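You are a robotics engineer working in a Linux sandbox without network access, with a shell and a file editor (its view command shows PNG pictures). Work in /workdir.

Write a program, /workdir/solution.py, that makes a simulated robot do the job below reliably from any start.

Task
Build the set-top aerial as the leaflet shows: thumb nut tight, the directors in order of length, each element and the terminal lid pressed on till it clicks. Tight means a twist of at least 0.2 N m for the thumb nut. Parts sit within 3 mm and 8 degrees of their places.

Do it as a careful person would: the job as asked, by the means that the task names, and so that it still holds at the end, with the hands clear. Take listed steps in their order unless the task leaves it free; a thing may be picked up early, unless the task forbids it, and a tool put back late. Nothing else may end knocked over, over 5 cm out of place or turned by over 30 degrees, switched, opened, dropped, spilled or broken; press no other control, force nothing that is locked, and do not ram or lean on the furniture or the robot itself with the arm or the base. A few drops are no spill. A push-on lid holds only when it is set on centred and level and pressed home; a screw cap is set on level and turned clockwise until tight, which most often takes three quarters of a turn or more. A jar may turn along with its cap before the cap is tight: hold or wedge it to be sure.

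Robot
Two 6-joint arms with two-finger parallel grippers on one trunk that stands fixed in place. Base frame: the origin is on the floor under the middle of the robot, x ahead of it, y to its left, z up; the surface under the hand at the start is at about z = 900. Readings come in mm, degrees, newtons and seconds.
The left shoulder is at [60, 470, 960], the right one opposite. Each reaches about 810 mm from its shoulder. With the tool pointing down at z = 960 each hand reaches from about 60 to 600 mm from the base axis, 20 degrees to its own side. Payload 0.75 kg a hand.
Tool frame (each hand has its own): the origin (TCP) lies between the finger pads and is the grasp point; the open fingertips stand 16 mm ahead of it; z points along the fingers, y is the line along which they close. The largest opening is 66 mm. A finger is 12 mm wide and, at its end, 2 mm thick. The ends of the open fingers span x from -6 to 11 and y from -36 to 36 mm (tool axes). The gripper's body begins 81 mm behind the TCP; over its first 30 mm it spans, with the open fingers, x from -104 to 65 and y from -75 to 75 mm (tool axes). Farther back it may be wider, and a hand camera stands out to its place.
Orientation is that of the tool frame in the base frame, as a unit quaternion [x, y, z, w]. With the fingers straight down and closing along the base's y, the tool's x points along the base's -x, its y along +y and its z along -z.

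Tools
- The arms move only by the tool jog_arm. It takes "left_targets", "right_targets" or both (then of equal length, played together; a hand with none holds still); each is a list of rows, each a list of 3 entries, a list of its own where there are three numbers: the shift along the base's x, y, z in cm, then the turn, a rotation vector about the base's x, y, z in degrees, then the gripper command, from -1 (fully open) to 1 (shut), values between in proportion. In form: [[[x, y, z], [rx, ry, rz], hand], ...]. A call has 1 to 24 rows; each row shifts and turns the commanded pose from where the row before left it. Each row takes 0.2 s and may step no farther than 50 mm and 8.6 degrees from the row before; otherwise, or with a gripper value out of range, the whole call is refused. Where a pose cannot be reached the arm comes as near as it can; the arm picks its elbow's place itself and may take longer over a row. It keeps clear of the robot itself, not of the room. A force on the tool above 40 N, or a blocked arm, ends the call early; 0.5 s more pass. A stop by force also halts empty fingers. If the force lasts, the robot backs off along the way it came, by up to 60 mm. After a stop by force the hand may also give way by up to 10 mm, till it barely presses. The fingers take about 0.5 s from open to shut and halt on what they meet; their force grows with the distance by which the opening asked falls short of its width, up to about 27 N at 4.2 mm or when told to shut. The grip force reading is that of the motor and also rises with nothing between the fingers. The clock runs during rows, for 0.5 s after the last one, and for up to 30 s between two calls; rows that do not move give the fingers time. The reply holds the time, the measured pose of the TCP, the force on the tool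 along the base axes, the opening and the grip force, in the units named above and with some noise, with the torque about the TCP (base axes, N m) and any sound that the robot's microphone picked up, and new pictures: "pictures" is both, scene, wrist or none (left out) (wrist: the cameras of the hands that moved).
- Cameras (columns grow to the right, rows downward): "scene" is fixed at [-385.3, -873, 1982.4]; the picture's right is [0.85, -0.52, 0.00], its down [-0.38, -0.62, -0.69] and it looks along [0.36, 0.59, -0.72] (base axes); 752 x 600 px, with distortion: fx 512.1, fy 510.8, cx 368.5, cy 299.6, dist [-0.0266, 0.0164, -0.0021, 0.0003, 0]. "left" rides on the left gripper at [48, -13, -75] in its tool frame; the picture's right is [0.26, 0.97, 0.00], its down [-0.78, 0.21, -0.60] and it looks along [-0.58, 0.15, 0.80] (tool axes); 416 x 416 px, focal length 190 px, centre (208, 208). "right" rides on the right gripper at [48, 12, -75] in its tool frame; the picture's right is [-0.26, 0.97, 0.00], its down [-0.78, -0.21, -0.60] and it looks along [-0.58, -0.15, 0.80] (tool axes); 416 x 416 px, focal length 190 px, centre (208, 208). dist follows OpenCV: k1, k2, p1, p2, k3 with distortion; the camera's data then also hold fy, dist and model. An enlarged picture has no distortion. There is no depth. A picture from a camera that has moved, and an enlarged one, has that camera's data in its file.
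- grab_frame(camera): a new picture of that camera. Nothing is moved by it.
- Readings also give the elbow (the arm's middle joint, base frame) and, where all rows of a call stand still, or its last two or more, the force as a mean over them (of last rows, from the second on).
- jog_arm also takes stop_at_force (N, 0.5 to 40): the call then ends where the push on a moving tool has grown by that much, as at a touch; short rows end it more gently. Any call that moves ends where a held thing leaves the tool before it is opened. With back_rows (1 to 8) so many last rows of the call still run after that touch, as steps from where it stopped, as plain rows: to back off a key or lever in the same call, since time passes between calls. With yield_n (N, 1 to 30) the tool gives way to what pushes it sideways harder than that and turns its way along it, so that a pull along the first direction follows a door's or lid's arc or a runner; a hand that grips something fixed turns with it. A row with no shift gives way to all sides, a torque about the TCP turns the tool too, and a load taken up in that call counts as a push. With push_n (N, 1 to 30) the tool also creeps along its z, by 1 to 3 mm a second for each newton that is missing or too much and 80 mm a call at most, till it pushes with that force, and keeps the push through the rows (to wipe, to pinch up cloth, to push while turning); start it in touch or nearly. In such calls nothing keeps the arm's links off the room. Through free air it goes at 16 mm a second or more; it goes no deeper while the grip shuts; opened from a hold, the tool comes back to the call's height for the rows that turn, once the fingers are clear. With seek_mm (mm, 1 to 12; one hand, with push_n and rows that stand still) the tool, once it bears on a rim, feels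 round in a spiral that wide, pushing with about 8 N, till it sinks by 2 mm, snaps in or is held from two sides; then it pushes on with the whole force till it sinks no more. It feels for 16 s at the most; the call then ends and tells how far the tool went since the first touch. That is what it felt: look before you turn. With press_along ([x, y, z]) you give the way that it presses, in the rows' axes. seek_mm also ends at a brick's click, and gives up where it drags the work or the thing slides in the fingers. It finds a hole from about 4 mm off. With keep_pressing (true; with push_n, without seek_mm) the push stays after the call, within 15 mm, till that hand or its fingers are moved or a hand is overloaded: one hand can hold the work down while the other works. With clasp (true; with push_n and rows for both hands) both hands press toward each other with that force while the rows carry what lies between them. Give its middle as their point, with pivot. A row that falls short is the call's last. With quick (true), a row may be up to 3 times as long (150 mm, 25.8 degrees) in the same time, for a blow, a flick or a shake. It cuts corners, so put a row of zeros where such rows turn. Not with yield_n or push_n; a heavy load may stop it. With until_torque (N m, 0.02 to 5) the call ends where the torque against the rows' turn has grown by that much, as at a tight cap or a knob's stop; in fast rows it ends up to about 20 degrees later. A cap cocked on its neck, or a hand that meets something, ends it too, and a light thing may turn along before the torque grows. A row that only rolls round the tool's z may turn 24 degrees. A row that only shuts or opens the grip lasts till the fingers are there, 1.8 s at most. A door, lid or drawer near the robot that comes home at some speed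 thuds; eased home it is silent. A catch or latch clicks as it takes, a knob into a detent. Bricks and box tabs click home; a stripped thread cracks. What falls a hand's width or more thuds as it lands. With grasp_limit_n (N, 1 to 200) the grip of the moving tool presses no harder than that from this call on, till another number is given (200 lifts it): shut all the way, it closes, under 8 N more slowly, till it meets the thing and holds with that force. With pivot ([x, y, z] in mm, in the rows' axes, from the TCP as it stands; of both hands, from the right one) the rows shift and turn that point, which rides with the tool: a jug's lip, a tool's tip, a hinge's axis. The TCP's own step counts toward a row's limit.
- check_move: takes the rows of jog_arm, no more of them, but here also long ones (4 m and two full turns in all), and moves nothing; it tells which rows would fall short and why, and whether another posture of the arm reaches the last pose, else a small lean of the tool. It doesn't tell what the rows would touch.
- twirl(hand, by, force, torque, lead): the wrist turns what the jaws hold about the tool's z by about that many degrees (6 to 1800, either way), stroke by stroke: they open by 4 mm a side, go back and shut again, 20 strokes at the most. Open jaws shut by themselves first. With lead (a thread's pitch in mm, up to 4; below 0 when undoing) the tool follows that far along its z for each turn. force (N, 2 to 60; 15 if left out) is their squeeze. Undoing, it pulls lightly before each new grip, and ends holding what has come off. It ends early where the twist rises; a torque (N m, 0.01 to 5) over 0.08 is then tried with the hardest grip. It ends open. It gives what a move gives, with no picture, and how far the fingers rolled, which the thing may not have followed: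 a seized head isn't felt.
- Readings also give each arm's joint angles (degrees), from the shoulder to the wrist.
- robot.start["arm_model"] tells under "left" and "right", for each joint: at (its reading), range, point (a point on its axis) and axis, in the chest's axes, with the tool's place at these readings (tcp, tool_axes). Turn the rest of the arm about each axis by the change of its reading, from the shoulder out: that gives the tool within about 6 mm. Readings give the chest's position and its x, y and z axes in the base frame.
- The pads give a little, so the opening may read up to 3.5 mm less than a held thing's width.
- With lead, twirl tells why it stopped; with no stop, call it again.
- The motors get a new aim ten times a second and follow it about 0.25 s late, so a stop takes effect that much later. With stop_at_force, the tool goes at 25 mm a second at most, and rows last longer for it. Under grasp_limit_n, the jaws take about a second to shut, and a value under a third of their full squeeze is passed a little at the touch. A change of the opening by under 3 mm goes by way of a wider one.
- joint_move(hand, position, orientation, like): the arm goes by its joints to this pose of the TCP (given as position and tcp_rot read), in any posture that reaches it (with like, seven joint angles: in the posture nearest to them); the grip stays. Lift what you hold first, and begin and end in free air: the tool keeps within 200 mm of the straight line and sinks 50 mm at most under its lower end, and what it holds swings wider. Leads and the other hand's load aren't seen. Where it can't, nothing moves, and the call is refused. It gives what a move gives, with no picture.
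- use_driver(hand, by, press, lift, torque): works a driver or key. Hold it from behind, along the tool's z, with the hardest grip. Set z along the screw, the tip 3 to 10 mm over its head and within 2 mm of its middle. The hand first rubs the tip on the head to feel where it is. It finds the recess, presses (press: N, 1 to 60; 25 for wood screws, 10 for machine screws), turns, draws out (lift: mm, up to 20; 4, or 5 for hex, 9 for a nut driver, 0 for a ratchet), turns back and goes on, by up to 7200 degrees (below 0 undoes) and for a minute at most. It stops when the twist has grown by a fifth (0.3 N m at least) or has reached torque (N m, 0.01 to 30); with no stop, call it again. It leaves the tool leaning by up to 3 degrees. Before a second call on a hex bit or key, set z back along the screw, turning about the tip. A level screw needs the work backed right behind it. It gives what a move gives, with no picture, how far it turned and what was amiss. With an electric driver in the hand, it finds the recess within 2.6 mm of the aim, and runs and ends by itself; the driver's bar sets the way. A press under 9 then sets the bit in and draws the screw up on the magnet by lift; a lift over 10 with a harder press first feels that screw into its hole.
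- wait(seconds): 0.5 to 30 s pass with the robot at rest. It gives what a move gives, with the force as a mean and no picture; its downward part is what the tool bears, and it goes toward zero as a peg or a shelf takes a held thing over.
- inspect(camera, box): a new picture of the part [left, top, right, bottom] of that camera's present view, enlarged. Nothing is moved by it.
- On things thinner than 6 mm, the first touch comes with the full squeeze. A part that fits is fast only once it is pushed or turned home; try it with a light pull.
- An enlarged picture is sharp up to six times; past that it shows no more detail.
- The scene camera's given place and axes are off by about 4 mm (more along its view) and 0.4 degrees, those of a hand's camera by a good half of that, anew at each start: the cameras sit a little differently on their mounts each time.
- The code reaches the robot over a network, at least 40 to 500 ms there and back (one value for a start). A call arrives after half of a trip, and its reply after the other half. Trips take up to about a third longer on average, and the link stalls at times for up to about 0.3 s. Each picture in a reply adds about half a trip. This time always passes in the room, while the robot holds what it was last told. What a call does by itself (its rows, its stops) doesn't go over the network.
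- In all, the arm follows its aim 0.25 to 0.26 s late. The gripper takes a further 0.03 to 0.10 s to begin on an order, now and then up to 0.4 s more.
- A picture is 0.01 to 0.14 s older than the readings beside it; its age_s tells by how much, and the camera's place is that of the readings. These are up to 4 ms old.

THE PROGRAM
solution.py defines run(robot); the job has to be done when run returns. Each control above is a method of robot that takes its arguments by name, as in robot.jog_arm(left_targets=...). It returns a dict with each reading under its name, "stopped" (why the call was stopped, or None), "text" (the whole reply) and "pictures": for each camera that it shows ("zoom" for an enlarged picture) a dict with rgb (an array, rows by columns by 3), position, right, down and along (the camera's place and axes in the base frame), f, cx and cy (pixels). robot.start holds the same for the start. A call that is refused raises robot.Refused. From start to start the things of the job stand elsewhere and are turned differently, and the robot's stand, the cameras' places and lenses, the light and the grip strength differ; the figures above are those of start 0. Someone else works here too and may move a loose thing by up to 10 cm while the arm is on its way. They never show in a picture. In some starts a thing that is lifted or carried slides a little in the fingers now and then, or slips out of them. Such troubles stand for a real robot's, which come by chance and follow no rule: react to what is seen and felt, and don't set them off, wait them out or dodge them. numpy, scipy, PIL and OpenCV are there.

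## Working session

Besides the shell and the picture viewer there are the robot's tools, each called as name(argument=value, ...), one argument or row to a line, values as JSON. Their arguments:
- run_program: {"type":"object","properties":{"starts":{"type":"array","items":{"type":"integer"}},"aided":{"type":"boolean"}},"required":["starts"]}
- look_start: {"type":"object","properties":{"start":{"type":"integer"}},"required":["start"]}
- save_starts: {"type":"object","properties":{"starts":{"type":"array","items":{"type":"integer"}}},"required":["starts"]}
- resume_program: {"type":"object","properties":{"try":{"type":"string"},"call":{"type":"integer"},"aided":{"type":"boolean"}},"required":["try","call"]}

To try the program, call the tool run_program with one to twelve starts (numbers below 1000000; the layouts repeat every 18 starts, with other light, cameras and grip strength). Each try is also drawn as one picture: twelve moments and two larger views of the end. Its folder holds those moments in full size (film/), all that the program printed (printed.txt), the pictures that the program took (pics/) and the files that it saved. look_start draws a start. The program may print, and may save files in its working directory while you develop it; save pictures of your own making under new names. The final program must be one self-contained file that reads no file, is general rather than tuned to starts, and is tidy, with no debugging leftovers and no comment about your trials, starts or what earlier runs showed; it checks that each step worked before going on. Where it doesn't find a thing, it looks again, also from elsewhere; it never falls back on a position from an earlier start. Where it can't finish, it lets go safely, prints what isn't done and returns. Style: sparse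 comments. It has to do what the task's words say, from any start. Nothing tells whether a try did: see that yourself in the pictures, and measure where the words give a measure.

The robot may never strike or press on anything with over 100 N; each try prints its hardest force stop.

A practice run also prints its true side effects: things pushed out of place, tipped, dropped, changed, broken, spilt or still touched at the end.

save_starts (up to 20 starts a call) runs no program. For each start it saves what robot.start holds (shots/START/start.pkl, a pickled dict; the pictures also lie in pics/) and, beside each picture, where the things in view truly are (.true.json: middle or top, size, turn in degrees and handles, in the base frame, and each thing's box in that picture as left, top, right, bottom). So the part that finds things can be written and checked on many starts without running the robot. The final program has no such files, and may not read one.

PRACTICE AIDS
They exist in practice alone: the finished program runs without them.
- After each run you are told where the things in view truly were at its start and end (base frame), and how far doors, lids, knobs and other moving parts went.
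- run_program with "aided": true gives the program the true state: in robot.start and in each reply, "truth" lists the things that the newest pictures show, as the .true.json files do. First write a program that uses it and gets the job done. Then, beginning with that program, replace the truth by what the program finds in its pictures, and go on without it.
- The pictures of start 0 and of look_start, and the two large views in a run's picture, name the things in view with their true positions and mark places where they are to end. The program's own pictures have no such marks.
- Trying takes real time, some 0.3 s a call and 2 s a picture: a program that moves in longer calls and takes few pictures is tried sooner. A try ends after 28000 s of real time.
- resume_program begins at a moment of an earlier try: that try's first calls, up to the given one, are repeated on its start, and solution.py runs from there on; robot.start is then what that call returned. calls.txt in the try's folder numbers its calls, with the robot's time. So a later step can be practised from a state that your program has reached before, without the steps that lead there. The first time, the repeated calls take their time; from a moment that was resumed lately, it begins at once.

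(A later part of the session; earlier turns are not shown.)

View /workdir/runs/035_start1822/film.png

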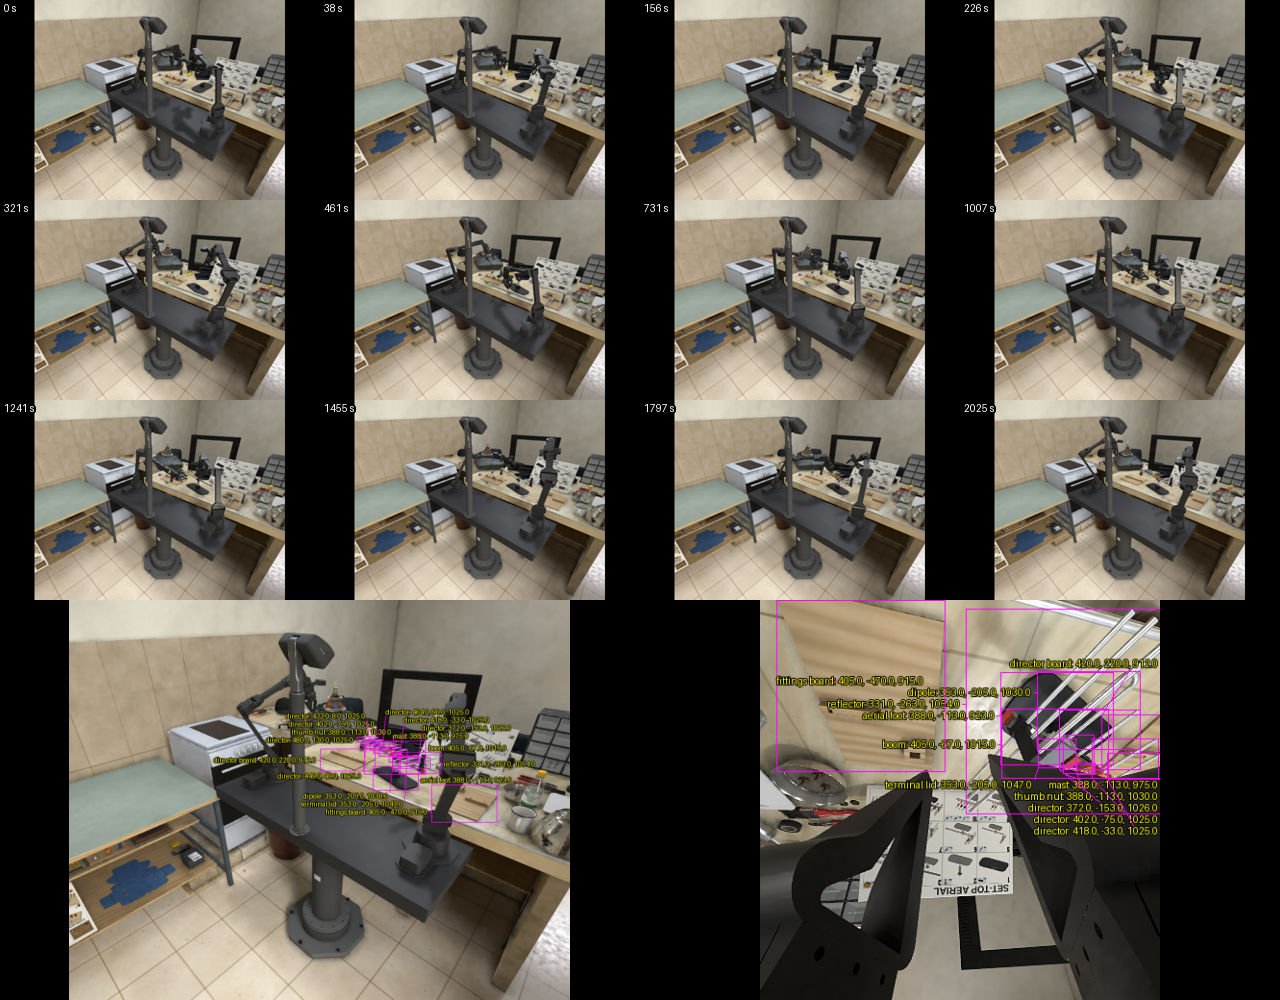

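```bash
cd /workdir; cat src/m_site.py src/l_handle.py
```

```text
# ---------------------------------------------------------------- a place to build

def aside_cost(body):
    """The cost of standing a part elsewhere first."""
    return {"boom": 10, "reflector": 12}.get(body.name, 2.5)


def screwing_pose(arm, nut, turn=0.0):
    """The hand straight over the nut, with the fingertips low on its head."""
    place = nut[..., :3, 3] + 22.5 * EZ
    return pose(place) @ fingers_down(heading(place - arm.shoulder) + turn)


def sliding_way(start, site, timing=1.0, count=25):
    way, share = offset(site, start)[..., None, :], np.linspace(0, 1, count)
    turn = heading(start[:3, 0]) + ((way[..., 5] + 90) % 180 - 90) * share ** timing
    return pose(np.r_[start[:2, 3], TABLE] + way[..., :3] * np.outer(share, (1, 1, 0))) @ spin(2, turn)


def swept(body, way):
    """Whether the foot, or the hand that slides it, would come near a body on this way."""
    local = apply(inv(way), apply(body.pose, thinned(body.shape.cloud, 20)))[..., :2]
    return norm(np.maximum(np.abs(local) - (98, 30), 0)).min((-1, -2)) < (70 if body.name == "mast" else 43)


class SitePlanner(Handler):
    """Slides the foot to where the arms reach every seat, and clears what would be in the way there."""

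    def ghosts(self, site, before=None, way=()):
        """The aerial as it will stand when a given part's turn has come, and the foot on its way."""
        poses = itertools.takewhile(lambda item: item[0] != before, layout(site).items())
        return [self.bodies[name].at(where) for name, where in [*poses, *(("foot", where) for where in way[::3])]]

    def seat_costs(self, body, seat, obstacles, turned=True):
        """By arm and grasp: the cost of seating a part, which a leaning hand does less well."""
        grasps, seats = Grasps(body.name, body.shape), alike(body.name, seat)[:None if turned else 1]
        return self.reach_costs(body, seats, obstacles, grasps.firm).min(1) + 2.5 * (1 + grasps.tools[:, 2, 2])

    def onward_costs(self, body, site):
        obstacles = Obstacles(self.room, self.ghosts(site, body.name))
        return Grasps(body.name, body.shape).relayed(self.seat_costs(body, layout(site)[body.name], obstacles))

    def among(self, *bodies):
        return Obstacles(self.room, [*map(self.bodies.get, BOARDS), *bodies])

    def site_strain(self, sites):
        """The cost of sliding the foot to each site, of turning the nut there, and of working near the table's edge."""
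        foot, poses = self.bodies["foot"], layout(sites)
        way = sliding_way(foot.pose, sites, count=2)
        cost = 2 * np.min([strain(arm, shift(z=40) @ screwing_pose(arm, poses["nut"])) for arm in self.arms], 0)
        cost += np.sqrt(norm(offset(way[:, -1], way[:, 0]))) / 8
        cost += np.maximum(5 - self.room.inset(apply(sites, foot.shape.corners)).min(1), 0) / 10
        return cost + sum(np.clip(1 - self.room.inset(poses[name][:, :3, 3]) / 80, 0, 2) for name in SEATS)

    def site_costs(self, sites, holding):
        """A rough measure of the work and the risk of building at each site, given the costs of holding the parts."""
        cost, poses, way = self.site_strain(sites), layout(sites), sliding_way(self.bodies["foot"].pose, sites, count=5)
        for name in SEATS:
            body = self.bodies[name]
            grasps = Grasps(name, body.shape)
            tools = alike(name, poses[name])[:, ::1 + 3 * (name == "nut"), None] @ grasps.tools[grasps.firm]
            seating = np.stack([strain(arm, shift(z=rise_of(body)) @ tools).min(1) for arm in self.arms], 1)
            cost += (seating + np.minimum(holding[name] + grasps.costs, 9)[:, grasps.firm]).min((1, 2))
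            beside = norm(np.maximum(np.abs(apply(inv(poses["boom"]), heart(body))[:, :2]) - (215, 0), 0))
            shaded = np.clip((130 - beside) / 60, 0, 1) * (name not in ("mast", "boom"))
            cost += aside_cost(body) * np.maximum(swept(body, way), shaded)
        return cost

    def rough_sites(self):
        """Poses of the foot to build at, the likeliest first, each with a way to slide it there."""
        foot, boom, fixed = self.bodies["foot"], self.bodies["boom"], self.among()
        rim = foot.shape.balls[foot.shape.balls[:, 2] < 9][::2]
        x, y, yaw = CHANCE.uniform((260, -500, 0), (570, 420, 360), (40000, 3)).T
        sites = np.r_[alike("foot", foot.pose), pose(np.c_[x, y, 0 * x + TABLE]) @ spin(2, yaw)]
        nuts = sites @ layout(np.eye(4))["nut"]
        sites = sites[np.max([arm.margin(screwing_pose(arm, nuts)) for arm in self.arms], 0) > 0]
        for balls in (rim[::16], rim[::4], rim):
            sites = sites[self.room.inset(apply(sites, balls[:, :3])).min(1) > -30]
            sites = sites[fixed.clearance(placed(sites, balls), floor=0).min(1) > 6]
        holding = {name: Grasps(name, self.bodies[name].shape).relayed(self.pick_costs(self.bodies[name], fixed))
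                   for name in SEATS}
        groups = batches(sites, 200)
        cost = np.concatenate([self.site_costs(group, holding) for group in groups])
        across_boom = np.concatenate([swept(boom, sliding_way(foot.pose, group, count=5)) for group in groups])
        while np.isfinite(cost).any():
            site = sites[cost.argmin()]
            cost[cost.argmin()] = np.inf
            corners = np.concatenate([apply(ghost.pose, ghost.shape.corners) for ghost in self.ghosts(site)[1:]])
            if self.room.clutter(corners).min() < 25:
                continue
            for timing in (1, 0.4, 2.5):
                way = sliding_way(foot.pose, site, timing)
                clearance = fixed.clearance(placed(way, rim), floor=0).min(1)
                if clearance.min() > min(3, clearance[0] - 2):
                    yield site, way
                    awkward = swept(boom, way)
                    cost[norm(offset(sites, site) * (1, 1, 0, 0, 0, 2)) < 35 - 25 * (awkward & ~across_boom)] = np.inf
                    cost += 1.5 * awkward * across_boom
                    break

    def burdens(self, body, site, way):
        """The cost of getting a part to its seat from where it lies, and the cost if it is moved aside first."""
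        boom, onward = self.bodies["boom"], self.onward_costs(body, site) + Grasps(body.name, body.shape).costs
        now, later = ((self.pick_costs(body, self.among(*ghosts)) + onward).min()
                      for ghosts in ([], self.ghosts(site, body.name)))
        if swept(body, way) or body in self.lying_on(boom):
            later = np.inf
        boom_moves = body is boom and later > now + aside_cost(body)
        if boom_moves and len(self.free_spots(body, self.ghosts(site, "boom", way))) < 4:
            return later, np.inf
        return later, min(now, onward.min() + 9) + aside_cost(body)

    def choose_site(self):
        """The foot's pose to build at, the way to slide it there, and the parts to move aside first."""
        parts, options = [self.bodies[name] for name in (*MARKS, "boom")], []
        for site, way in itertools.islice(self.rough_sites(), 40):
            burdens = np.array([self.burdens(body, site, way) for body in parts])
            cost = burdens.min(1).sum() + self.site_strain(site[None])[0] + 0.3 * len(options) + 4 * self.whims(())
            if np.isfinite(cost):
                options.append((cost, site, way, list(itertools.compress(parts, burdens.argmin(1)))))
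            if len(options) == 7:
                break
        if not options:
            raise Trouble("there is no place to build the aerial")
        return min(options, key=lambda option: option[0])[1:]

    def blockers(self, body, onward):
        """The loose parts that have to go before this one can be picked up."""
        covering = [other for other in self.lying_on(body) if body not in self.lying_on(other)]
        loose = sorted((other for other in self.others(body, *self.fitted, *covering) if other.name in MARKS),
                       key=lambda other: norm(apply(other.pose, other.shape.cloud) - heart(body)).min())
        costs = [(self.pick_costs(body, self.obstacles(body, *covering, *loose[:count])) + onward).min()
                 + 2 * sum(map(aside_cost, loose[:count])) for count in range(3)]
        return covering + loose[:np.argmin(costs)]

    def uncover(self, body, site, way=(), waiting=()):
        """Finds a part and takes away what lies on it or crowds it."""
        self.locate(body)
        if not body.holder:
            for other in self.blockers(body, self.onward_costs(body, site)):
                if other not in waiting:
                    self.clear(other, site, way, [*waiting, body])
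                    self.locate(body)

    def clear(self, body, site, way=(), waiting=()):
        """Moves a part aside; a boom that has to move too keeps room to go lengthwise."""
        self.uncover(body, site, way, waiting)
        boom, ghosts = self.bodies["boom"], self.ghosts(site, body.name, way)
        if body is not boom and len(way) and swept(boom, way):
            ghosts += [boom.at(boom.pose @ shift(x)) for x in (-300, 300)]
        self.move_aside(body, ghosts, self.onward_costs(body, site))

    def slide(self, way):
        """Drags the foot by its socket as far along the way as one grasp allows, and returns the rest of the way."""
        foot = self.bodies["foot"]
        grasps = Grasps("foot", foot.shape)
        way = way @ spin(2, 180 * (angle(way[0, :3, 0], foot.pose[:3, 0]) > 90))
        costs = self.reach_costs(foot, way, self.obstacles(foot))
        stretch = np.isfinite(np.cumsum(costs, 1))
        merit = stretch.sum(1) - np.where(stretch, costs, 0).max(1) - self.whims(costs[:, 0].shape)
        side, index = np.unravel_index(merit.argmax(), merit.shape)
        arm, count = self.arms[side], stretch[side, :, index].sum()
        if count < 2:
            raise NoGrasp("no grasp serves for the foot")
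        self.rest(self.other(arm))
        self.grip(arm, foot, grasps.tools[index], grasps.widths[index])
        tools = way[:count] @ inv(levelled(foot.pose, TABLE)) @ arm.tool
        arm.follow(arm.ik(tools), free=False)
        aim = tools[-1]
        for _ in range(4):
            lag = offset(tools[-1], arm.tool) * (1, 1, 0, 0, 0, 1)
            aim = nudged(aim, lag * min(0.9, 12 / norm(lag)))
            if norm(lag) > 4:
                arm.follow(arm.line(aim)[-1:], free=False)
        for _ in range(2):
            arm.push((0, 0, 0))
        arm.let_go()
        arm.back_off()
        return way[count - 1:]

    def set_foot(self):
        foot = self.bodies["foot"]
        site, way, in_the_way = self.choose_site()
        for body, where in [(body, heart(body)) for body in in_the_way]:
            if norm(heart(body) - where) < 15 or swept(body, way):
                self.persist(self.clear, body, site, way, tries=4)
        for slides in range(6):
            self.locate(foot)
            foot.local = foot.local @ spin(2, 180 * (angle(site[:3, 0], foot.pose[:3, 0]) > 90))
            if norm(offset(foot.pose, site) * (1, 1, 0, 0, 0, 2)) < 8 + 4 * slides:
                return
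            if len(way) < 2 or norm(offset(foot.pose, way[0])[:2]) > 15:
                way = sliding_way(foot.pose, site)
            way = self.slide(way)
        raise Trouble("the foot is not in its place")


# ---------------------------------------------------------------- handling parts

RISES = {"foot": 0, "mast": 46, "boom": 46, "nut": 27}  # how far a part is lifted straight up from where it sits


def rise_of(body):
    return RISES.get(body.name, 24)


class Handler(Workplace):
    """Picks parts up, passes them from hand to hand and puts them down."""

    def reach_costs(self, body, places, obstacles, usable=True):
        """By arm, place and grasp: the cost of taking the part from that place, or of leaving it there."""
        grasps = Grasps(body.name, body.shape)
        usable = np.broadcast_to(usable, grasps.firm.shape)
        costs = np.full((2, len(places), len(usable)), np.inf)
        costs[:, :, usable] = [access(arm, places[:, None] @ grasps.tools[usable], grasps.widths[usable], obstacles,
                                      rise_of(body)) for arm in self.arms]
        return costs

    def pick_costs(self, body, obstacles):
        return self.reach_costs(body, body.pose[None], obstacles)[:, 0]

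    def lying_on(self, body):
        """The other bodies that the part would catch on when lifted."""
        lifted = inv(pose(np.outer(np.arange(4, 40, 3), EZ)) @ body.pose)
        return [other for other in self.others(body, *self.fitted) if other.name in MARKS
                and norm(other.middle - body.middle) < norm(other.shape.high) + norm(body.shape.high)
                and body.shape.distance(apply(lifted @ other.pose, other.shape.cloud)).min() < 0.5]

    def approach(self, arm, body, grasp, width):
        arm.opening = min(width + SLACK, FULL_OPENING)
        self.move(arm, body.pose @ grasp @ shift(z=-35))
        return self.zoom(arm, apply(body.pose @ grasp, FINGERTIP), np.clip(body.shape.high.max(), 35, 70))

    def close_on(self, arm, body, grasp, width):
        arm.settle(body.pose @ grasp @ shift(z=-20), 2.5)
        arm.settle(body.pose @ grasp, step=6)
        error = offset(inv(body.pose @ grasp) @ arm.tool, np.eye(4)) * (1, 0, 1, 0, 1, 0)
        arm.set_opening(0)
        if abs(arm.width + 0.7 - width) > 3:
            arm.set_opening(max(width, arm.width) + SLACK)
            arm.back_off()
            raise Trouble(f"the fingers missed the {body.name}")
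        arm.take(body, inv(grasp @ nudged(np.eye(4), error)))

    def grip(self, arm, body, grasp, width):
        """Takes hold of a loose part, after a last look that it is still there."""
        view, guess = self.approach(arm, body, grasp, width), body.at(body.local)
        views = [view, *(trace.view for trace in body.traces)]
        fit([guess], views, self.others(body), (4, 2, 1.5), leeway=(4, 4, 4, 1.5, 1.5, 3))
        if support([trace for trace in guess.traces if trace.view is view]) < 0.4 * body.support:
            raise Trouble(f"the {body.name} is not where it was")
        body.local, body.traces = guess.local, []
        self.close_on(arm, body, grasp, width)

    def feel(self, body, views):
        """Finds how a held part sits: it may have slid or swung, but it stays midway between the fingers."""
        def change(local, since):
            return offset(local @ inv(since) @ pivot, pivot)

        def doubt(local):
            askew = norm(change(local, arm.taken) * (0, 1, 0, 0.3, 0, 0.3))
            moved = norm(change(local, body.local) * (1.5, 1.5, 1.5, 1, 1, 1))
            sunk = np.mean(obstacles.from_bodies(apply(arm.tool @ local, skin)) < -2)
            return 0.02 * min(max(askew - 2, 0), 6) + min(moved / 90, 0.25) / len(views) ** 1.5 + min(sunk, 0.1)

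        arm, pivot, tries = body.holder, pose(FINGERTIP - 5 * EZ), []
        obstacles, skin = self.obstacles(), body.shape.cloud[body.shape.cloud[:, 2] > 0][::4]
        centred = nudged(pivot, change(body.local, arm.taken) * (1, 0, 1, 0.5, 1, 0.5)) @ inv(pivot) @ arm.taken
        down = unit(-arm.tool[2, :3] * (1, 0, 1) + 0.3 * EZ)
        for turns, slides in [((0, 6, -6, 14, -14), (0 * EZ, 9 * down)), ((0, 10, -10), (10 * EX, -10 * EX, -9 * down)),
                              (np.r_[-84:-20:12, 24:90:12], (3 * down,))][:2 + (len(views) > 1)]:
            starts = [pose(slide) @ pivot @ spin(1, turn) @ inv(pivot) @ centred for turn in turns for slide in slides]
            tries.append(refit(body, starts, views, self.others(body), (5, 0.7, 5, 1, 3 * len(views), 1), doubt))
            tries[-1].score = tries[-1].support - doubt(tries[-1].local)
            if best(tries).support > 1.2 * SURE:
                break
        body.adopt(best(tries))
        self.calibration.learn(body)

    def meeting(self, body, wanted):
        """A pose in the air for the giving hand, and the grasp with which the other hand takes the part there."""
        grasps, giver, obstacles = Grasps(body.name, body.shape), body.holder, self.obstacles()
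        taker = self.other(giver)
        room = gaps(grasps.balls, grasps.bulk(inv(body.local), giver.width)).min(1)
        wanted = np.where(room > -3, wanted + np.exp(-room / 8), np.inf)
        options = np.argsort(wanted)[:min(40, np.isfinite(wanted).sum())]
        low, high = (280, -160, 1010, 0, 0, 0), (480, 160, 1200, 360, 100, 360)
        x, y, z, yaw, tilt, roll = CHANCE.uniform(low, high, (9000, 6)).T
        tools = pose(np.c_[x, y, z]) @ fingers_down(yaw, tilt) @ spin(2, roll)
        tools = tools[(giver.margin(tools) > 3) & (self.room.inset((tools @ body.local)[:, :3, 3]) > 70)]
        takes = (tools @ body.local)[:, None] @ grasps.tools[options]
        cost = (strain(giver, tools) + strain(giver, tools @ shift(z=-35)) + tools[:, 2, 3] / 200)[:, None]
        cost = (cost + strain(taker, takes) + strain(taker, takes @ shift(z=-35))) / 2 + wanted[options]
        for i, j in zip(*np.unravel_index(np.argsort(cost, None)[:min(1500, np.isfinite(cost).sum())], cost.shape)):
            way, hand = takes[i, j] @ pose(np.outer((0, 35), -EZ)), hand_balls(grasps.widths[options[j]] + SLACK)
            giving = arm_balls(giver, giver.ik(tools[i]), hand_balls(giver.width))
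            if (obstacles.spare(giver, tools[i][None], cargo_of(giver))[0] > 15
                    and obstacles.spare(taker, way, hand).min() > 15
                    and gaps(arm_balls(taker, taker.ik(way), hand), giving).min() > 2):
                return tools[i], options[j]
        raise NoWay(f"the hands cannot pass the {body.name}")

    def hand_over(self, body, wanted):
        grasps, giver = Grasps(body.name, body.shape), body.holder
        taker, (tool, index) = self.other(giver), self.meeting(body, wanted)
        self.move(giver, tool)
        own = self.zoom(giver, heart(body), 80)
        self.feel(body, [own, self.look(heart(body), 90, [own], 30, [body])])
        view = self.approach(taker, body, grasps.tools[index], grasps.widths[index])
        self.feel(body, [view, self.zoom(giver, heart(body), 60)])
        self.close_on(taker, body, grasps.tools[index], grasps.widths[index])
        giver.let_go()
        giver.back_off()
        return index

    def pick_up(self, body, onward):
        grasps = Grasps(body.name, body.shape)
        total = self.pick_costs(body, self.obstacles(body)) + onward
        if not np.isfinite(total.min()):
            raise NoGrasp(f"no grasp serves for the {body.name}")
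        side, index = np.unravel_index(total.argmin(), total.shape)
        arm = self.arms[side]
        self.grip(arm, body, grasps.tools[index], grasps.widths[index])
        arm.follow(arm.line(shift(z=rise_of(body) + 4) @ arm.tool, 8))
        return index

    def fetch(self, body, places):
        """Takes a fresh grasp of a part, one with a finite cost at the places, and returns its index."""
        grasps = Grasps(body.name, body.shape)
        onward = grasps.relayed(places)
        wanted = onward + grasps.costs + self.whims(onward.shape)
        index = None if body.holder else self.pick_up(body, wanted)
        while True:
            side = self.arms.index(body.holder)
            if index is not None and places[side, index] <= onward[side, index]:
                return index
            index = self.hand_over(body, wanted[1 - side])

    def whims(self, shape):
        """After setbacks, chance has a say in the choices, so that a failed way is not just repeated."""
        return CHANCE.uniform(0, 0.5 * self.setbacks + 1e-6, shape)

    def carry(self, body, places):
        """Brings a held part over the handiest of the places, and returns that place's index."""
        arm = body.holder
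        cost = access(arm, places @ inv(body.local), arm.width, self.obstacles(), rise_of(body), leeway=3.5)
        if not np.isfinite(cost.min()):
            raise NoWay(f"the {body.name} sits badly in the fingers")
        self.move(arm, shift(z=rise_of(body)) @ places[cost.argmin()] @ inv(body.local))
        return cost.argmin()

    def elbow_room(self, body, spots):
        """How far a part at each spot would stay from where the others have to be gripped."""
        hearts = [np.r_[heart(other), 0] for other in self.others(body) if other.name not in BOARDS]
        return gaps(placed(spots, body.shape.balls), np.array(hearts)).min(1, initial=55)

    def free_spots(self, body, ghosts=(), count=60):
        """Poses in which the part stands clear on the table or on a board's plate."""
        shape, here = body.shape, np.r_[body.pose[:2, 3], heading(body.pose[:3, 0])]
        x, y, yaw = np.r_[CHANCE.uniform((250, -700, 0), (600, 700, 360), (int(80 * norm(shape.high)), 3)),
                          here + CHANCE.normal(size=(3000, 3)) ** (3, 1, 3) * (20, 200, 4)].T
        spots = pose(np.c_[x, y, 0 * x + TABLE - shape.low[2]]) @ spin(2, yaw)
        boards = [self.bodies[name] for name in BOARDS]
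        for board in boards:
            inside = np.abs(apply(inv(board.pose), spots[:, :3, 3])[:, :2]) < board.shape.high[:2] - 25
            spots[inside.all(1), 2, 3] += FLOORS[1] * (body.name != "boom")
        spots = spots[np.min([norm(spots[:, :2, 3] - arm.shoulder[:2]) for arm in self.arms], 0) < 600]
        inset = self.room.inset(apply(spots, shape.corners))
        spots = spots[(inset.min(1) > 15) & (self.room.inset(spots[:, :3, 3]) > 40)]
        parts, everything = self.obstacles(body, *boards, extra=ghosts), self.obstacles(body)
        for balls in (shape.balls[::19], shape.balls[::5], shape.balls):
            spots = spots[parts.clearance(placed(spots, balls), floor=0).min(1, initial=FAR) > 14]
            spots = spots[everything.clearance(placed(shift(z=10) @ spots, balls)).min(1, initial=FAR) > 7.5]
        return spots[np.argsort(CHANCE.uniform(0, 11, len(spots)) - self.elbow_room(body, spots))[:count]]

    def put_down(self, body, spots):
        arm = body.holder
        spot = spots[self.carry(body, spots)]
        self.feel(body, [self.zoom(arm, apply(arm.tool, FINGERTIP), 80)])
        arm.settle(shift(z=10) @ spot @ inv(body.local), 1.5)
        arm.follow(arm.line(shift(z=-1.5) @ spot @ inv(body.local), 3), free=False)
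        arm.let_go()
        arm.back_off()

    def move_aside(self, body, ghosts, onward):
        """Stands a part on a free spot, clear of the ghosts, from which it can go on at the onward costs."""
        grasps, obstacles = Grasps(body.name, body.shape), self.obstacles(body, extra=ghosts)
        spots = self.free_spots(body, ghosts)
        if not len(spots):
            raise NoWay(f"no free spot for the {body.name}")
        steady = grasps.firm | (body.name == "boom") & (grasps.tools[:, 2, 2] < -0.6)
        there = self.reach_costs(body, spots, obstacles, steady)
        going_on = np.minimum((there + (grasps.costs + onward)[:, None]).min((0, 2)), 12)
        cramped = 6 * (20 / self.elbow_room(body, spots)) ** 2 + 3 * np.exp(-self.room.inset(spots[:, :3, 3]) / 50)
        there += (going_on + cramped + norm(spots[:, :3, 3] - body.middle) / 800)[:, None]
        index = self.fetch(body, there.min(1))
        cost = there[self.arms.index(body.holder), :, index]
        self.put_down(body, spots[cost <= cost.min() + 0.5])

    def empty_hands(self, keep):
        """Sets down what the hands hold: upright if the grasp allows it, else as it hangs."""
        for arm in self.arms:
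            if arm.held and not any(arm.held is thing for thing in keep):
                body, obstacles = arm.held, self.obstacles()
                spots = self.free_spots(body, count=200)
                if not np.isfinite(access(arm, spots @ inv(body.local), arm.width, obstacles, rise_of(body))).any():
                    hanging = fingers_down() @ pose(R=body.local[:3, :3])
                    bulk = np.r_[body.shape.corners, apply(inv(body.local), FINGERTIP + 3 * EZ)[None]]
                    spots = shift(z=body.shape.low[2] - apply(hanging, bulk)[:, 2].min()) @ spots @ hanging
                    spots = spots[obstacles.clearance(placed(spots, body.shape.balls)).min(1) > -2]
                self.put_down(body, spots)

    def withdraw(self):
        """Draws the hands back from whatever they are close to."""
        for arm in self.arms:
            if self.obstacles(beside=self.other(arm)).clearance(balls_of(arm)).min() > 10:
                continue
            if arm.held and arm.held.name != "foot":
                arm.follow(arm.line(shift(z=rise_of(arm.held)) @ arm.tool, 6))
            else:
                arm.let_go()
                arm.back_off()
            if self.room.clutter(balls_of(arm)[:, :3]).min() < 20:
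                arm.follow(arm.line(shift(z=40) @ arm.tool, 10))

    def persist(self, step, *arguments, tries=8):
        """Does a step, starting over after each setback, and after every other one with empty hands."""
        for setbacks in range(tries):
            for body in self.bodies.values():
                body.traces = []
            try:
                self.setbacks = setbacks
                if setbacks:
                    self.withdraw()
                self.empty_hands(arguments if setbacks % 2 else ())
                return step(*arguments)
            except SETBACKS as trouble:
                if isinstance(trouble, Lost):
                    raise
                if setbacks == tries - 1:
                    raise Trouble(trouble) from trouble
                print(f"Trying again: {trouble}.")
```

```bash
cd /workdir; cat src/b_arm.py; for r in runs/035*; do echo $r $(awk '{printf "%s", ($4=="wait"?"w":($4=="inspect"?"i":"."))}' $r/calls.txt | sed 's/www/W/g' | grep -o 'W.*W'); done
```

```text
JOINT_LOW = np.array([-100, -70, 30, -120, 12, -168])
JOINT_HIGH = np.array([100, 66, 165, 120, 120, 168])
SOFTNESS = np.array([1.33, 0.216, 0.252, 5.7, 1.55, 5.5])  # degrees per N m
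FULL_OPENING = 66.0
SLACK = 16.0  # how much wider than a part the fingers open


class Trouble(Exception):
    """A step did not go as it should."""


class NoWay(Trouble):
    """The arms cannot do a step as things stand."""


class NoGrasp(NoWay):
    """No grasp leads from where a part lies to where it is wanted."""


class Lost(Trouble):
    """A part is nowhere on the table."""


SETBACKS = Trouble, ValueError, IndexError  # the last two arise where a search is left with nothing to choose from


def fingers_down(yaw=0.0, pitch=0.0, roll=0.0):
    return spin(2, yaw) @ spin(1, 180 + np.asarray(pitch)) @ spin(0, roll)


class Arm:
    """One arm. Poses are true ones: the readings corrected by the calibration."""

    def __init__(self, rig, name):
        self.rig, self.name, self.side = rig, name, 1 if name == "left" else -1
        start = rig.state
        model = start["arm_model"][name]
        chest = np.round(start["chest position"])
        self.shoulder = chest + model["point"][1]
        tool = pose(chest + model["tcp"], Rotation.from_matrix(np.transpose(model["tool_axes"])).as_matrix())
        picture = start["pictures"][name]
        self.given_mount = inv(tool) @ camera_pose(picture)
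        self.f, self.centre = picture["f"], np.array([picture["cx"], picture["cy"]])
        self.errors = np.zeros(17)      # joint offsets, the camera's shift and turn, the shoulder's shift and tilt
        self.slack = np.zeros(6)        # where each joint lies in its friction band, -1 to 1
        self.read_motors()
        self.command = self.lead(self.q, self.slack)
        self.opening = FULL_OPENING
        self.held, self.taken, self.held_width = None, None, 0.0
        self.table_tone = np.zeros(3, np.float32)

    @property
    def base(self):
        return pose(self.shoulder + self.errors[12:15]) @ spin(0, self.errors[15]) @ spin(1, self.errors[16])

    def fk(self, q):
        return forward(q, self.base, self.side)[2]

    def ik(self, T):
        return inverse(T, self.base, self.side)

    def reading(self, key):
        return np.array(self.rig.state[f"{self.name}_{key}"], float)

    def read_motors(self):
        read = pose(self.reading("position"), Rotation.from_quat(self.reading("tcp_rot")).as_matrix())
        self.motors = inverse(read, pose(self.shoulder), self.side)

    @property
    def q(self):
        return self.motors + self.errors[:6]

    @property
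    def tool(self):
        return self.fk(self.q)

    @property
    def mount(self):
        return pose(self.errors[6:9], rot(self.errors[9:12])) @ self.given_mount

    @property
    def width(self):
        return float(self.reading("width"))

    def margin(self, T):
        """Degrees left to the nearest joint limit; negative out of reach."""
        q = self.ik(T) - self.errors[:6]
        return np.minimum(q - JOINT_LOW, JOINT_HIGH - q).min(-1)

    def lead(self, q, slack):
        """The command that holds the joints at these angles against their sag and friction."""
        reach = norm(forward(q, np.eye(4), self.side)[1][:2, 3]) / 1000
        sag, band = (0, 0.3 - 2.8 * reach, -0.52, 0, 0, 0), (0.15, 0.08 + 1.5 * reach, 0.38, 0.12, 0.17, 0.1)
        return forward(q - self.errors[:6] + sag + np.multiply(band, slack), pose(self.shoulder), self.side)[2]

    def give(self, force, point=None):
        """How far the joints yield when the tool exerts a force at a point."""
        local = np.zeros(3) if point is None else apply(inv(self.tool), point)
        levers = np.degrees(apply(self.fk(self.q + 0.01 * np.eye(6)), local) - apply(self.tool, local)) / 10
        return SOFTNESS * (levers @ force)

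    def rows_to(self, command):
        step, self.command = offset(command, self.command), command
        n = int(max(norm(step[:3]) / 49, norm(step[3:]) / 8.5)) + 1
        return [[list(step[:3] / 10 / n), list(step[3:] / n), 1 - 2 * self.opening / FULL_OPENING]] * n

    def rows(self, path):
        rows = []
        for before, q in zip([self.q, *path], path):
            self.slack = np.clip(self.slack + (q - before) / 0.04, -1, 1)
            rows += self.rows_to(self.lead(q, self.slack))
        return rows

    def push(self, force, point=None, trim=0.0):
        """Bear on what the tool touches with about this force; with none, go slack."""
        give, start = self.give(np.array(force, float), point), self.command
        self.slack = np.clip(give / 0.3, -1, 1)
        way = offset(self.lead(self.q + give + trim, self.slack), start)
        rows = [row for share in (1 / 3, 2 / 3, 1) for row in self.rows_to(nudged(start, share * way))]
        return self.rig.play({self: rows}, free=False)

    def line(self, goal, step=40.0, turn=6.0):
        """Joint angles along the straight way to a pose, as far as the arm reaches."""
        way = offset(goal, self.tool)
        n = int(max(norm(way[:3]) / step, norm(way[3:]) / turn)) + 1
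        return self.along(nudged(self.tool, way * np.arange(1, n + 1)[:, None] / n))

    def along(self, tools):
        reached = self.margin(tools) > -15
        return self.ik(tools[reached]) if reached.any() else [self.q]

    def arc(self, start, goal, step=32.0, turn=5.6):
        """Joint angles from one set to another, with a soft beginning and end."""
        probe = self.fk(np.linspace(start, goal, 13))
        way = offset(probe[1:], probe[:-1])
        share = np.linspace(0, 1, int(max(norm(way[:, :3]).sum() / step, norm(way[:, 3:]).sum() / turn)) + 4)[1:]
        return start + np.outer(share ** 2 * (3 - 2 * share), goal - start)

    def follow(self, path, **options):
        return self.rig.play({self: self.rows(path)}, **options)

    def settle(self, goal, tolerance=1.0, step=12.0):
        """Goes straight to a pose through free air, correcting till it is there."""
        for attempt in range(3):
            self.follow(self.line(goal, step))
            error = norm(offset(self.tool, goal)[:3] * (1, 1, 0.6))
            if error < tolerance:
                return
            if attempt and error > 7:
                raise Trouble(f"the {self.name} hand is held up")

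    def roll(self, turn, **options):
        """Turns the tool clockwise about its own axis."""
        return self.rig.play({self: self.rows_to(self.command @ spin(2, turn))}, free=False, **options)

    def set_opening(self, opening):
        self.opening = min(opening, FULL_OPENING)
        self.rig.play({self: self.rows_to(self.command) * 2}, free=False)

    def take(self, body, local):
        if body.holder:
            body.holder.held = None
        body.local, body.holder = local, self
        self.held, self.taken, self.held_width = body, local, self.width

    def forget_load(self):
        if self.held:
            self.held.local, self.held.holder, self.held = self.held.pose, None, None

    def let_go(self):
        self.forget_load()
        self.set_opening(self.width + SLACK)

    def back_off(self, distance=35.0):
        self.follow(self.line(self.tool @ shift(z=-distance), 10))


def camera_pose(picture):
    axes = np.stack([picture["right"], picture["down"], picture["along"]], 1)
    return pose(picture["position"], Rotation.from_matrix(axes).as_matrix())


class Rig:
    """The link to the robot, with its latest readings."""

    def __init__(self, robot):
        self.robot, self.state = robot, dict(robot.start)
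        self.arms = [Arm(self, "left"), Arm(self, "right")]
        self.snapped = self.popped = False  # whether a part was heard to click on, or to pop off, lately
        self.clicks = 0                     # how many parts have clicked and not popped off

    def other(self, arm):
        return self.arms[1 - self.arms.index(arm)]

    def call(self, control, **arguments):
        try:
            reply = getattr(self.robot, control)(**arguments)
        except self.robot.Refused as refusal:
            raise Trouble(f"a call was refused ({refusal})") from refusal
        self.state.update(reply)
        heard = str(reply.get("heard"))
        self.snapped |= "snap" in heard
        self.popped |= "pop" in heard
        self.clicks += heard.count("snap") - heard.count("pop")
        for arm in self.arms if "left_position" in reply else ():
            arm.read_motors()
        for arm in self.arms:
            if arm.held and arm.width < 0.45 * arm.held_width:
                name = arm.held.name
                arm.forget_load()
                raise Trouble(f"the {name} slipped out of the fingers")
        return reply

    def play(self, rows, free=True, **options):
        count = max(len(r) for r in rows.values())
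        rows = {arm: r + [[[0, 0, 0], [0, 0, 0], r[-1][2]]] * (count - len(r)) for arm, r in rows.items()}
        done = False
        try:
            for i in range(0, count, 24):
                reply = self.call("jog_arm", **{f"{a.name}_targets": r[i:i + 24] for a, r in rows.items()}, **options)
                if reply["stopped"]:
                    break
            done = not reply["stopped"]
        finally:
            for arm in rows if free or not done else ():
                arm.command = arm.lead(arm.q, arm.slack)
        return reply
runs/035_start1812 W.W.W.W.W.W.W.W.W.W.W
runs/035_start1813 W.W.W.W.W.W.W.W.W.W
runs/035_start1814 W.W.W.W.W.W.W.W.W.W.W.W
runs/035_start1815 W.W.W.W.W.W.W
runs/035_start1816 W.W.W.W.W.W
runs/035_start1817 W.W.W.W.W.W.W.W.W
runs/035_start1818 W.W.W.W.W.W
runs/035_start1819 W.W.W.W.W.W.W.W
runs/035_start1820 W.W.W.W.W
runs/035_start1821 W.W.W.W.W.W.W.W.W
runs/035_start1822 W.............W......ii.....W.W.W......ii....W.W.W......i.i....W.W......ii....W.W.W......ii.....W.W......ii....W.W......ii....W.W.W.........i..ii.i.i.i..i..i....W.W.W.W.W.W.W.W.W.W.W.W.W.W.W.W
runs/035_start1823 W.W.W.W.W.W
```

```bash
cd /workdir; cat dev/mont.py; cat dev/drive.py; grep -n wait runs/035_start1822/calls.txt | sed -n '1p;$p'; awk '$1>280 && $1<640 && $4=="inspect"' runs/035_start1822/calls.txt | tr '\n' ';'; ls runs/035_start1822/pics | grep png | sed -n '90,150p' | tr '\n' ' '
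```

```text
import sys
from PIL import Image, ImageDraw
def mont(files,out,cols=3,w=None,labels=None):
    ims=[Image.open(f).convert('RGB') if isinstance(f,str) else Image.fromarray(f) for f in files]
    if w: ims=[i.resize((w,int(i.height*w/i.width)),Image.LANCZOS) for i in ims]
    W=max(i.width for i in ims);H=max(i.height for i in ims)
    rows=(len(ims)+cols-1)//cols
    M=Image.new('RGB',(W*cols,H*rows))
    d=ImageDraw.Draw(M)
    for k,i in enumerate(ims):
        M.paste(i,((k%cols)*W,(k//cols)*H))
        l=labels[k] if labels else (files[k].split('/')[-1] if isinstance(files[k],str) else str(k))
        d.text(((k%cols)*W+2,(k//cols)*H+2),str(l),fill=(255,255,0),stroke_width=1,stroke_fill=(0,0,0))
    M.save(out)
if __name__=='__main__':
    mont(sys.argv[4:],sys.argv[1],int(sys.argv[2]),int(sys.argv[3]) or None)
"""development wrapper: logging, truth comparison, checkpoints"""
import os; os.environ['OMP_NUM_THREADS']=os.environ['OPENBLAS_NUM_THREADS']='1'
import sys,time,pickle,traceback,resource,json
from core import *
import core
from rec import Rec
cv2.setNumThreads(1)
np.set_printoptions(precision=1,suppress=True,linewidth=200)
NM={'aerial foot':'foot','thumb nut':'nut','terminal lid':'lid','lid':'cap'}; LEN={v:k for k,v in DIRECTORS.items()}
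def tname(t): return LEN.get(int(max(t['size'])),'?') if t['name']=='director' else NM.get(t['name'],t['name'])
def ps(T): return 'None' if T is None else f'({T[0,3]:.1f} {T[1,3]:.1f} {T[2,3]:.1f} y{heading(T[:3,0]):.0f} t{angle(T[:3,2],EZ):.1f})'
def short(a):
    if isinstance(a,(Body,Arm)): return a.name
    if isinstance(a,np.ndarray): return ps(a) if a.shape==(4,4) else str(a) if a.size<7 else f'<{a.shape}>'
    if isinstance(a,View): return f'v{getattr(a,"n","")}'
    if isinstance(a,(list,tuple)): return '['+' '.join(map(short,a[:5]))+']'
    if isinstance(a,float): return f'{a:.2f}'
    return getattr(a,'__name__',str(a))[:30]
LOGGED='survey locate examine grip close_on feel hand_over meeting fetch carry put_down move_aside withdraw persist choose_site clear slide set_foot track review find_aerial watch line_up lower press insert press_again twist twist_home tighten rest'.split()
def state(b):
    return dict(arms=[{k:(getattr(a,k) if k!='held' else a.held and a.held.name) for k in('errors','slack','command','opening','held','taken','held_width','table_tone')} for a in b.arms],
      bodies={n:(x.local,x.support) for n,x in b.bodies.items()},room=b.room,fitted=[x.name for x in b.fitted],tight=b.tight,clicks=b.clicks,cal=b.calibration and (b.calibration.expected,b.calibration.certainty))
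def restore(b,s):
    for n,(l,su) in s['bodies'].items(): b.bodies[n].local,b.bodies[n].support=l,su
    for a,d in zip(b.arms,s['arms']):
        a.__dict__.update(d); a.errors=np.r_[a.errors,0,0][:17]
        if a.held: a.held=b.bodies[a.held]; a.held.holder=a; a.taken=d.get('taken',a.held.local)
    c=b.calibration=Calibration.__new__(Calibration); c.arms=b.arms; c.expected,c.certainty=s.get('cal') or (c.errors,25*np.diag(c.SPREAD**-2))
    b.room,b.felt,b.clicks=s['room'],[1.0*s['tight']],s.get('clicks',sum(n in CLICKING for n in s['fitted'])); b.fitted=[b.bodies[n] for n in s['fitted']]
def instrument(cls,P,truth=lambda b:'',ck=None,names=LOGGED,case=None):
    depth=[0]
    def wrap(name):
        f=getattr(cls,name)
        def g(self,*a,**k):
            quiet=name in('feel','track','twist','rest','meeting','watch'); t=time.process_time()
            if name=='persist' and depth[0]==0 and ck: ck(self,'_'.join(map(short,a)))
            head=' '*depth[0]+name+' '+' '.join(map(short,a))
            if not quiet: P('>'+head)
            if case and name in('feel','track','examine','locate','grip'): case(self,name,a)
            depth[0]+=1
            try: r=f(self,*a,**k)
            except Trouble as e: P('!'+head,'::',e); raise
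            finally: depth[0]-=1
            b=next((x for x in a if isinstance(x,Body)),None); t=time.process_time()-t
            info=f'{ps(b.pose)} s{b.support:.2f} {truth(b)}' if b is not None and b.local is not None and name in('feel','track','examine','watch','lower','press','grip','put_down','insert') else ''
            if info or r is not None or t>2 or quiet: P('<'+head,'->',short(r) if r is not None else '',info,f'{t:.0f}s'*(t>2))
            if name=='survey':
                for b in self.bodies.values(): P('  =',b.name,ps(b.local),f'{b.support:.2f}',truth(b))
            return r
        g.__name__=name; setattr(cls,name,g)
    for n in names:
        if hasattr(cls,n): wrap(n)
LIMIT=4300
DROPTEST=os.path.exists('/workdir/tmp/droptest')
def drop_test(r,first,logged):
    """practice only: the fingers open once in mid-carry, to try the recovery"""
    if norm(np.subtract(pickle.load(open('/workdir/shots/1800/start.pkl','rb'))['left_position'],first['left_position']))<.5: return
    rng=np.random.default_rng(int(abs(first['left_position'][0])*7+abs(first['right_position'][1])*1000))
    todo=[*rng.choice(['mast','boom','nut','reflector','dipole','lid'],3,replace=False),'red','orange','yellow']; r.P('DROPS',todo)
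    def call(self,c,**k):
        for a in self.arms:
            rows=k.get(a.name+'_targets')
            if rows and a.held and a.held.name in todo and not self.other(a).held and sum(norm(np.array(x[0])) for x in rows)>6 and len(rows)>5:
                todo.remove(a.held.name); i=int(rng.uniform()**1.5*(len(rows)-3)); r.P('DROP',a.held.name,i,len(rows)); print('drop',a.held.name,end='; ')
                held,a.held=a.held,None; g=1-2*min(a.width+8,66)/66
                logged(self,c,**{a.name+'_targets':rows[:i]+[[x[0],x[1],g] for x in rows[i:i+2]]+[[[0,0,0],[0,0,0],g]]}); a.held=held
                a.command=a.lead(a.q,a.slack)
                logged(self,c,**{a.name+'_targets':[[[0,0,0],[0,0,0],1]]*2}); raise Trouble('drop test: still holds something')
        return logged(self,c,**k)
    Rig.call=call
    persist=Builder.persist
    def skipping(self,step,*a,**k):
        try: return persist(self,step,*a,**k)
        except Trouble as e:
            if step.__name__!='fit_part' or a[0].name not in CLICKING or a[0].holder: raise
            r.P('GAVE UP',a[0].name,e); print('GAVE UP',a[0].name,end='; ')
            gone.extend([a[0].name]+['lid']*(a[0].name=='dipole'))
    gone=[]; rem=Builder.remaining; Builder.remaining=lambda self:[n for n in rem(self) if n not in gone]
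    Builder.persist=skipping
    return 'fit_part_green'
def drive(robot,resume=None,until=None):
    if resume and ' ' in resume:
        resume=min(resume.split(),key=lambda f:sum(norm(np.subtract(pickle.load(open(f,'rb'))['last'][k],robot.start[k])) for k in('left_position','right_position')))
    s=pickle.load(open(resume,'rb')) if resume else None
    r=Rec(robot,s['n'] if s else 0,s and s['last']); known={}
    if s: r.start={**s['start'],**{k:v for k,v in r.last.items() if k not in('pictures','arm_model')}}
    first=s['start'] if s else dict(robot.start); pickle.dump(first,open('start.pkl','wb'))
    def truth(b):
        if b.name not in known or b.local is None: return ''
        t,n=known[b.name]; c=np.array([*t['centre'][:2],np.mean(t['foot_top_z'])])
        return f"[true{'' if n==r.n else ' old'} d{b.middle-c} y{t['yaw']:.0f} t{t['tilt']:.1f}]"
    call=Rig.call
    def logged(self,c,**k):
        try: return call(self,c,**k)
        finally:
            for t in self.state.pop('truth',None) or (): known[tname(t)]=t,r.n
    Rig.call=logged
    if DROPTEST: until=drop_test(r,first,logged) or until
    init=View.__init__
    def vinit(self,arm,p): init(self,arm,p); self.n=p.get('call')
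    View.__init__=vinit
    class Stop(Exception): pass
    def ck(b,label):
        if label.startswith(('mend','rest','<','locate')): return
        pickle.dump({**state(b),'n':r.n,'last':{k:v for k,v in r.last.items() if k!='pictures'},'start':first},open(f'ck_{r.n}_{label}.pkl','wb'))
        r.P(f'== {label} call {r.n} time {b.state["time"]:.0f} real {time.time()-r.t0:.0f} cpu {time.process_time():.0f}')
        if until and label.endswith(until): raise Stop
    cases=open('cases.pkl','wb')
    def case(b,name,a):
        pickle.dump((r.n,name,[x.name if hasattr(x,'name') else [v.n for v in x] if isinstance(x,list) else x for x in a],{**state(b),'room':None},{k:v for k,v in r.last.items() if k not in('pictures','arm_model','text')},dict(known)),cases); cases.flush()
        if time.time()-r.t0>LIMIT: print('CUT'); raise Stop
    instrument(Builder,r.P,truth,ck,case=case)
    if s:
        Builder.survey=lambda self:(restore(self,s),[setattr(x,'support',max(x.support,.5)) for x in self.bodies.values()])
        if 'set_foot' not in resume: Builder.set_foot=lambda self:'tighten' in resume and self.tighten()
    said=[]; core.print=lambda t:(r.P('PRINT',t),said.append(t))
    try: core.run(r)
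    except Stop: pass
    except Exception: r.P(traceback.format_exc()); print(traceback.format_exc()[-900:])
    print(len(said),'prints:',' | '.join(t.replace('Trying again: ','') for t in list(dict.fromkeys(said))[-4:])[-300:])
    print(f'calls {r.n} real {time.time()-r.t0:.0f} cpu {time.process_time():.0f} mem {resource.getrusage(0).ru_maxrss>>10}')
415:415 936.3 s wait
678:678 1257.3 s wait
283 618.9 s inspect;285 620.9 s inspect;287 623.7 s inspect;289 627.5 s inspect;295 637.9 s inspect;296 638.2 s inspect;298 643.2 s inspect;300 645.1 s inspect;302 649.6 s inspect;307 666.9 s inspect;310 669.5 s inspect;314 683.6 s inspect;317 692.1 s inspect;326 706.8 s inspect;328 712.3 s inspect;332 725.2 s inspect;335 734.3 s inspect;364 811.7 s inspect;365 812.0 s inspect;398 893.8 s inspect;399 894.0 s inspect;440 972.6 s inspect;441 972.9 s inspect;464 998.3 s inspect;465 998.6 s inspect;487 1023.9 s inspect;489 1026.3 s inspect;507 1047.8 s inspect;508 1048.0 s inspect;530 1073.7 s inspect;531 1073.9 s inspect;550 1096.1 s inspect;551 1096.3 s inspect;569 1117.3 s inspect;570 1117.6 s inspect;595 1150.5 s inspect;598 1158.9 s inspect;599 1159.5 s inspect;601 1161.8 s inspect;603 1164.5 s inspect;605 1167.0 s inspect;608 1178.1 s inspect;611 1185.0 s inspect;230_zoom.png 232_zoom.png 234_zoom.png 237_zoom.png 245_zoom.png 250_zoom.png 252_zoom.png 253_zoom.png 256_zoom.png 260_zoom.png 264_zoom.png 266_zoom.png 268_zoom.png 271_zoom.png 273_zoom.png 275_zoom.png 280_zoom.png 282_zoom.png 283_zoom.png 285_zoom.png 286_zoom.png 291_zoom.png 293_zoom.png 295_zoom.png 297_zoom.png 300_zoom.png 308_zoom.png 310_zoom.png 313_zoom.png 316_zoom.png 320_zoom.png 322_zoom.png 324_zoom.png 326_zoom.png 332_zoom.png 333_zoom.png 335_zoom.png 337_zoom.png 340_zoom.png 345_zoom.png 348_zoom.png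 352_zoom.png 356_zoom.png 365_zoom.png 367_zoom.png 371_zoom.png 375_zoom.png 405_zoom.png 406_zoom.png 441_zoom.png 442_zoom.png 485_zoom.png 486_zoom.png 509_zoom.png 510_zoom.png 533_zoom.png 535_zoom.png 553_zoom.png 554_zoom.png 577_zoom.png 578_zoom.png 
```

```bash
cd /workdir/runs/035_start1822/pics; ls | grep png | sed -n '150,168p' | tr '\n' ' '; python /workdir/dev/mont.py /workdir/tmp/m1.png 6 260 {405,406,441,442,485,486,509,510,533,535,553,554,577,578}_zoom.png $(ls | grep png | sed -n '151,166p'); sed -n '395,445p' ../calls.txt | tr '\n' ';'
```

```text
578_zoom.png 597_zoom.png 598_zoom.png 617_zoom.png 618_zoom.png 643_zoom.png 646_zoom.png 647_zoom.png 649_zoom.png 651_zoom.png 653_zoom.png 657_zoom.png 660_zoom.png 736_zoom.png 738_zoom.png 739_zoom.png 741_zoom.png 743_zoom.png 745_zoom.png 395 886.6 s jog_arm;396 892.0 s jog_arm;397 893.6 s jog_arm;398 893.8 s inspect;399 894.0 s inspect;400 895.8 s jog_arm;401 897.0 s jog_arm;402 903.5 s jog_arm;403 907.5 s jog_arm;404 908.7 s jog_arm;405 909.9 s jog_arm;406 915.4 s jog_arm;407 920.8 s jog_arm;408 922.5 s jog_arm;409 923.7 s jog_arm;410 924.5 s jog_arm;411 925.8 s jog_arm;412 929.8 s jog_arm;413 933.9 s jog_arm;414 935.1 s jog_arm;415 936.3 s wait;416 937.4 s wait;417 938.6 s wait;418 939.4 s jog_arm;419 940.6 s jog_arm;420 941.9 s jog_arm;421 943.3 s jog_arm;422 944.3 s jog_arm;423 949.8 s jog_arm;424 955.2 s jog_arm;425 956.2 s jog_arm;426 957.5 s jog_arm;427 958.5 s jog_arm;428 959.7 s jog_arm;429 960.8 s jog_arm;430 962.0 s jog_arm;431 963.1 s wait;432 964.2 s wait;433 965.4 s wait;434 966.2 s jog_arm;435 967.4 s jog_arm;436 968.6 s jog_arm;437 970.1 s jog_arm;438 971.1 s jog_arm;439 972.5 s jog_arm;440 972.6 s inspect;441 972.9 s inspect;442 974.6 s jog_arm;443 975.5 s jog_arm;444 976.7 s jog_arm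;445 977.7 s jog_arm;
```

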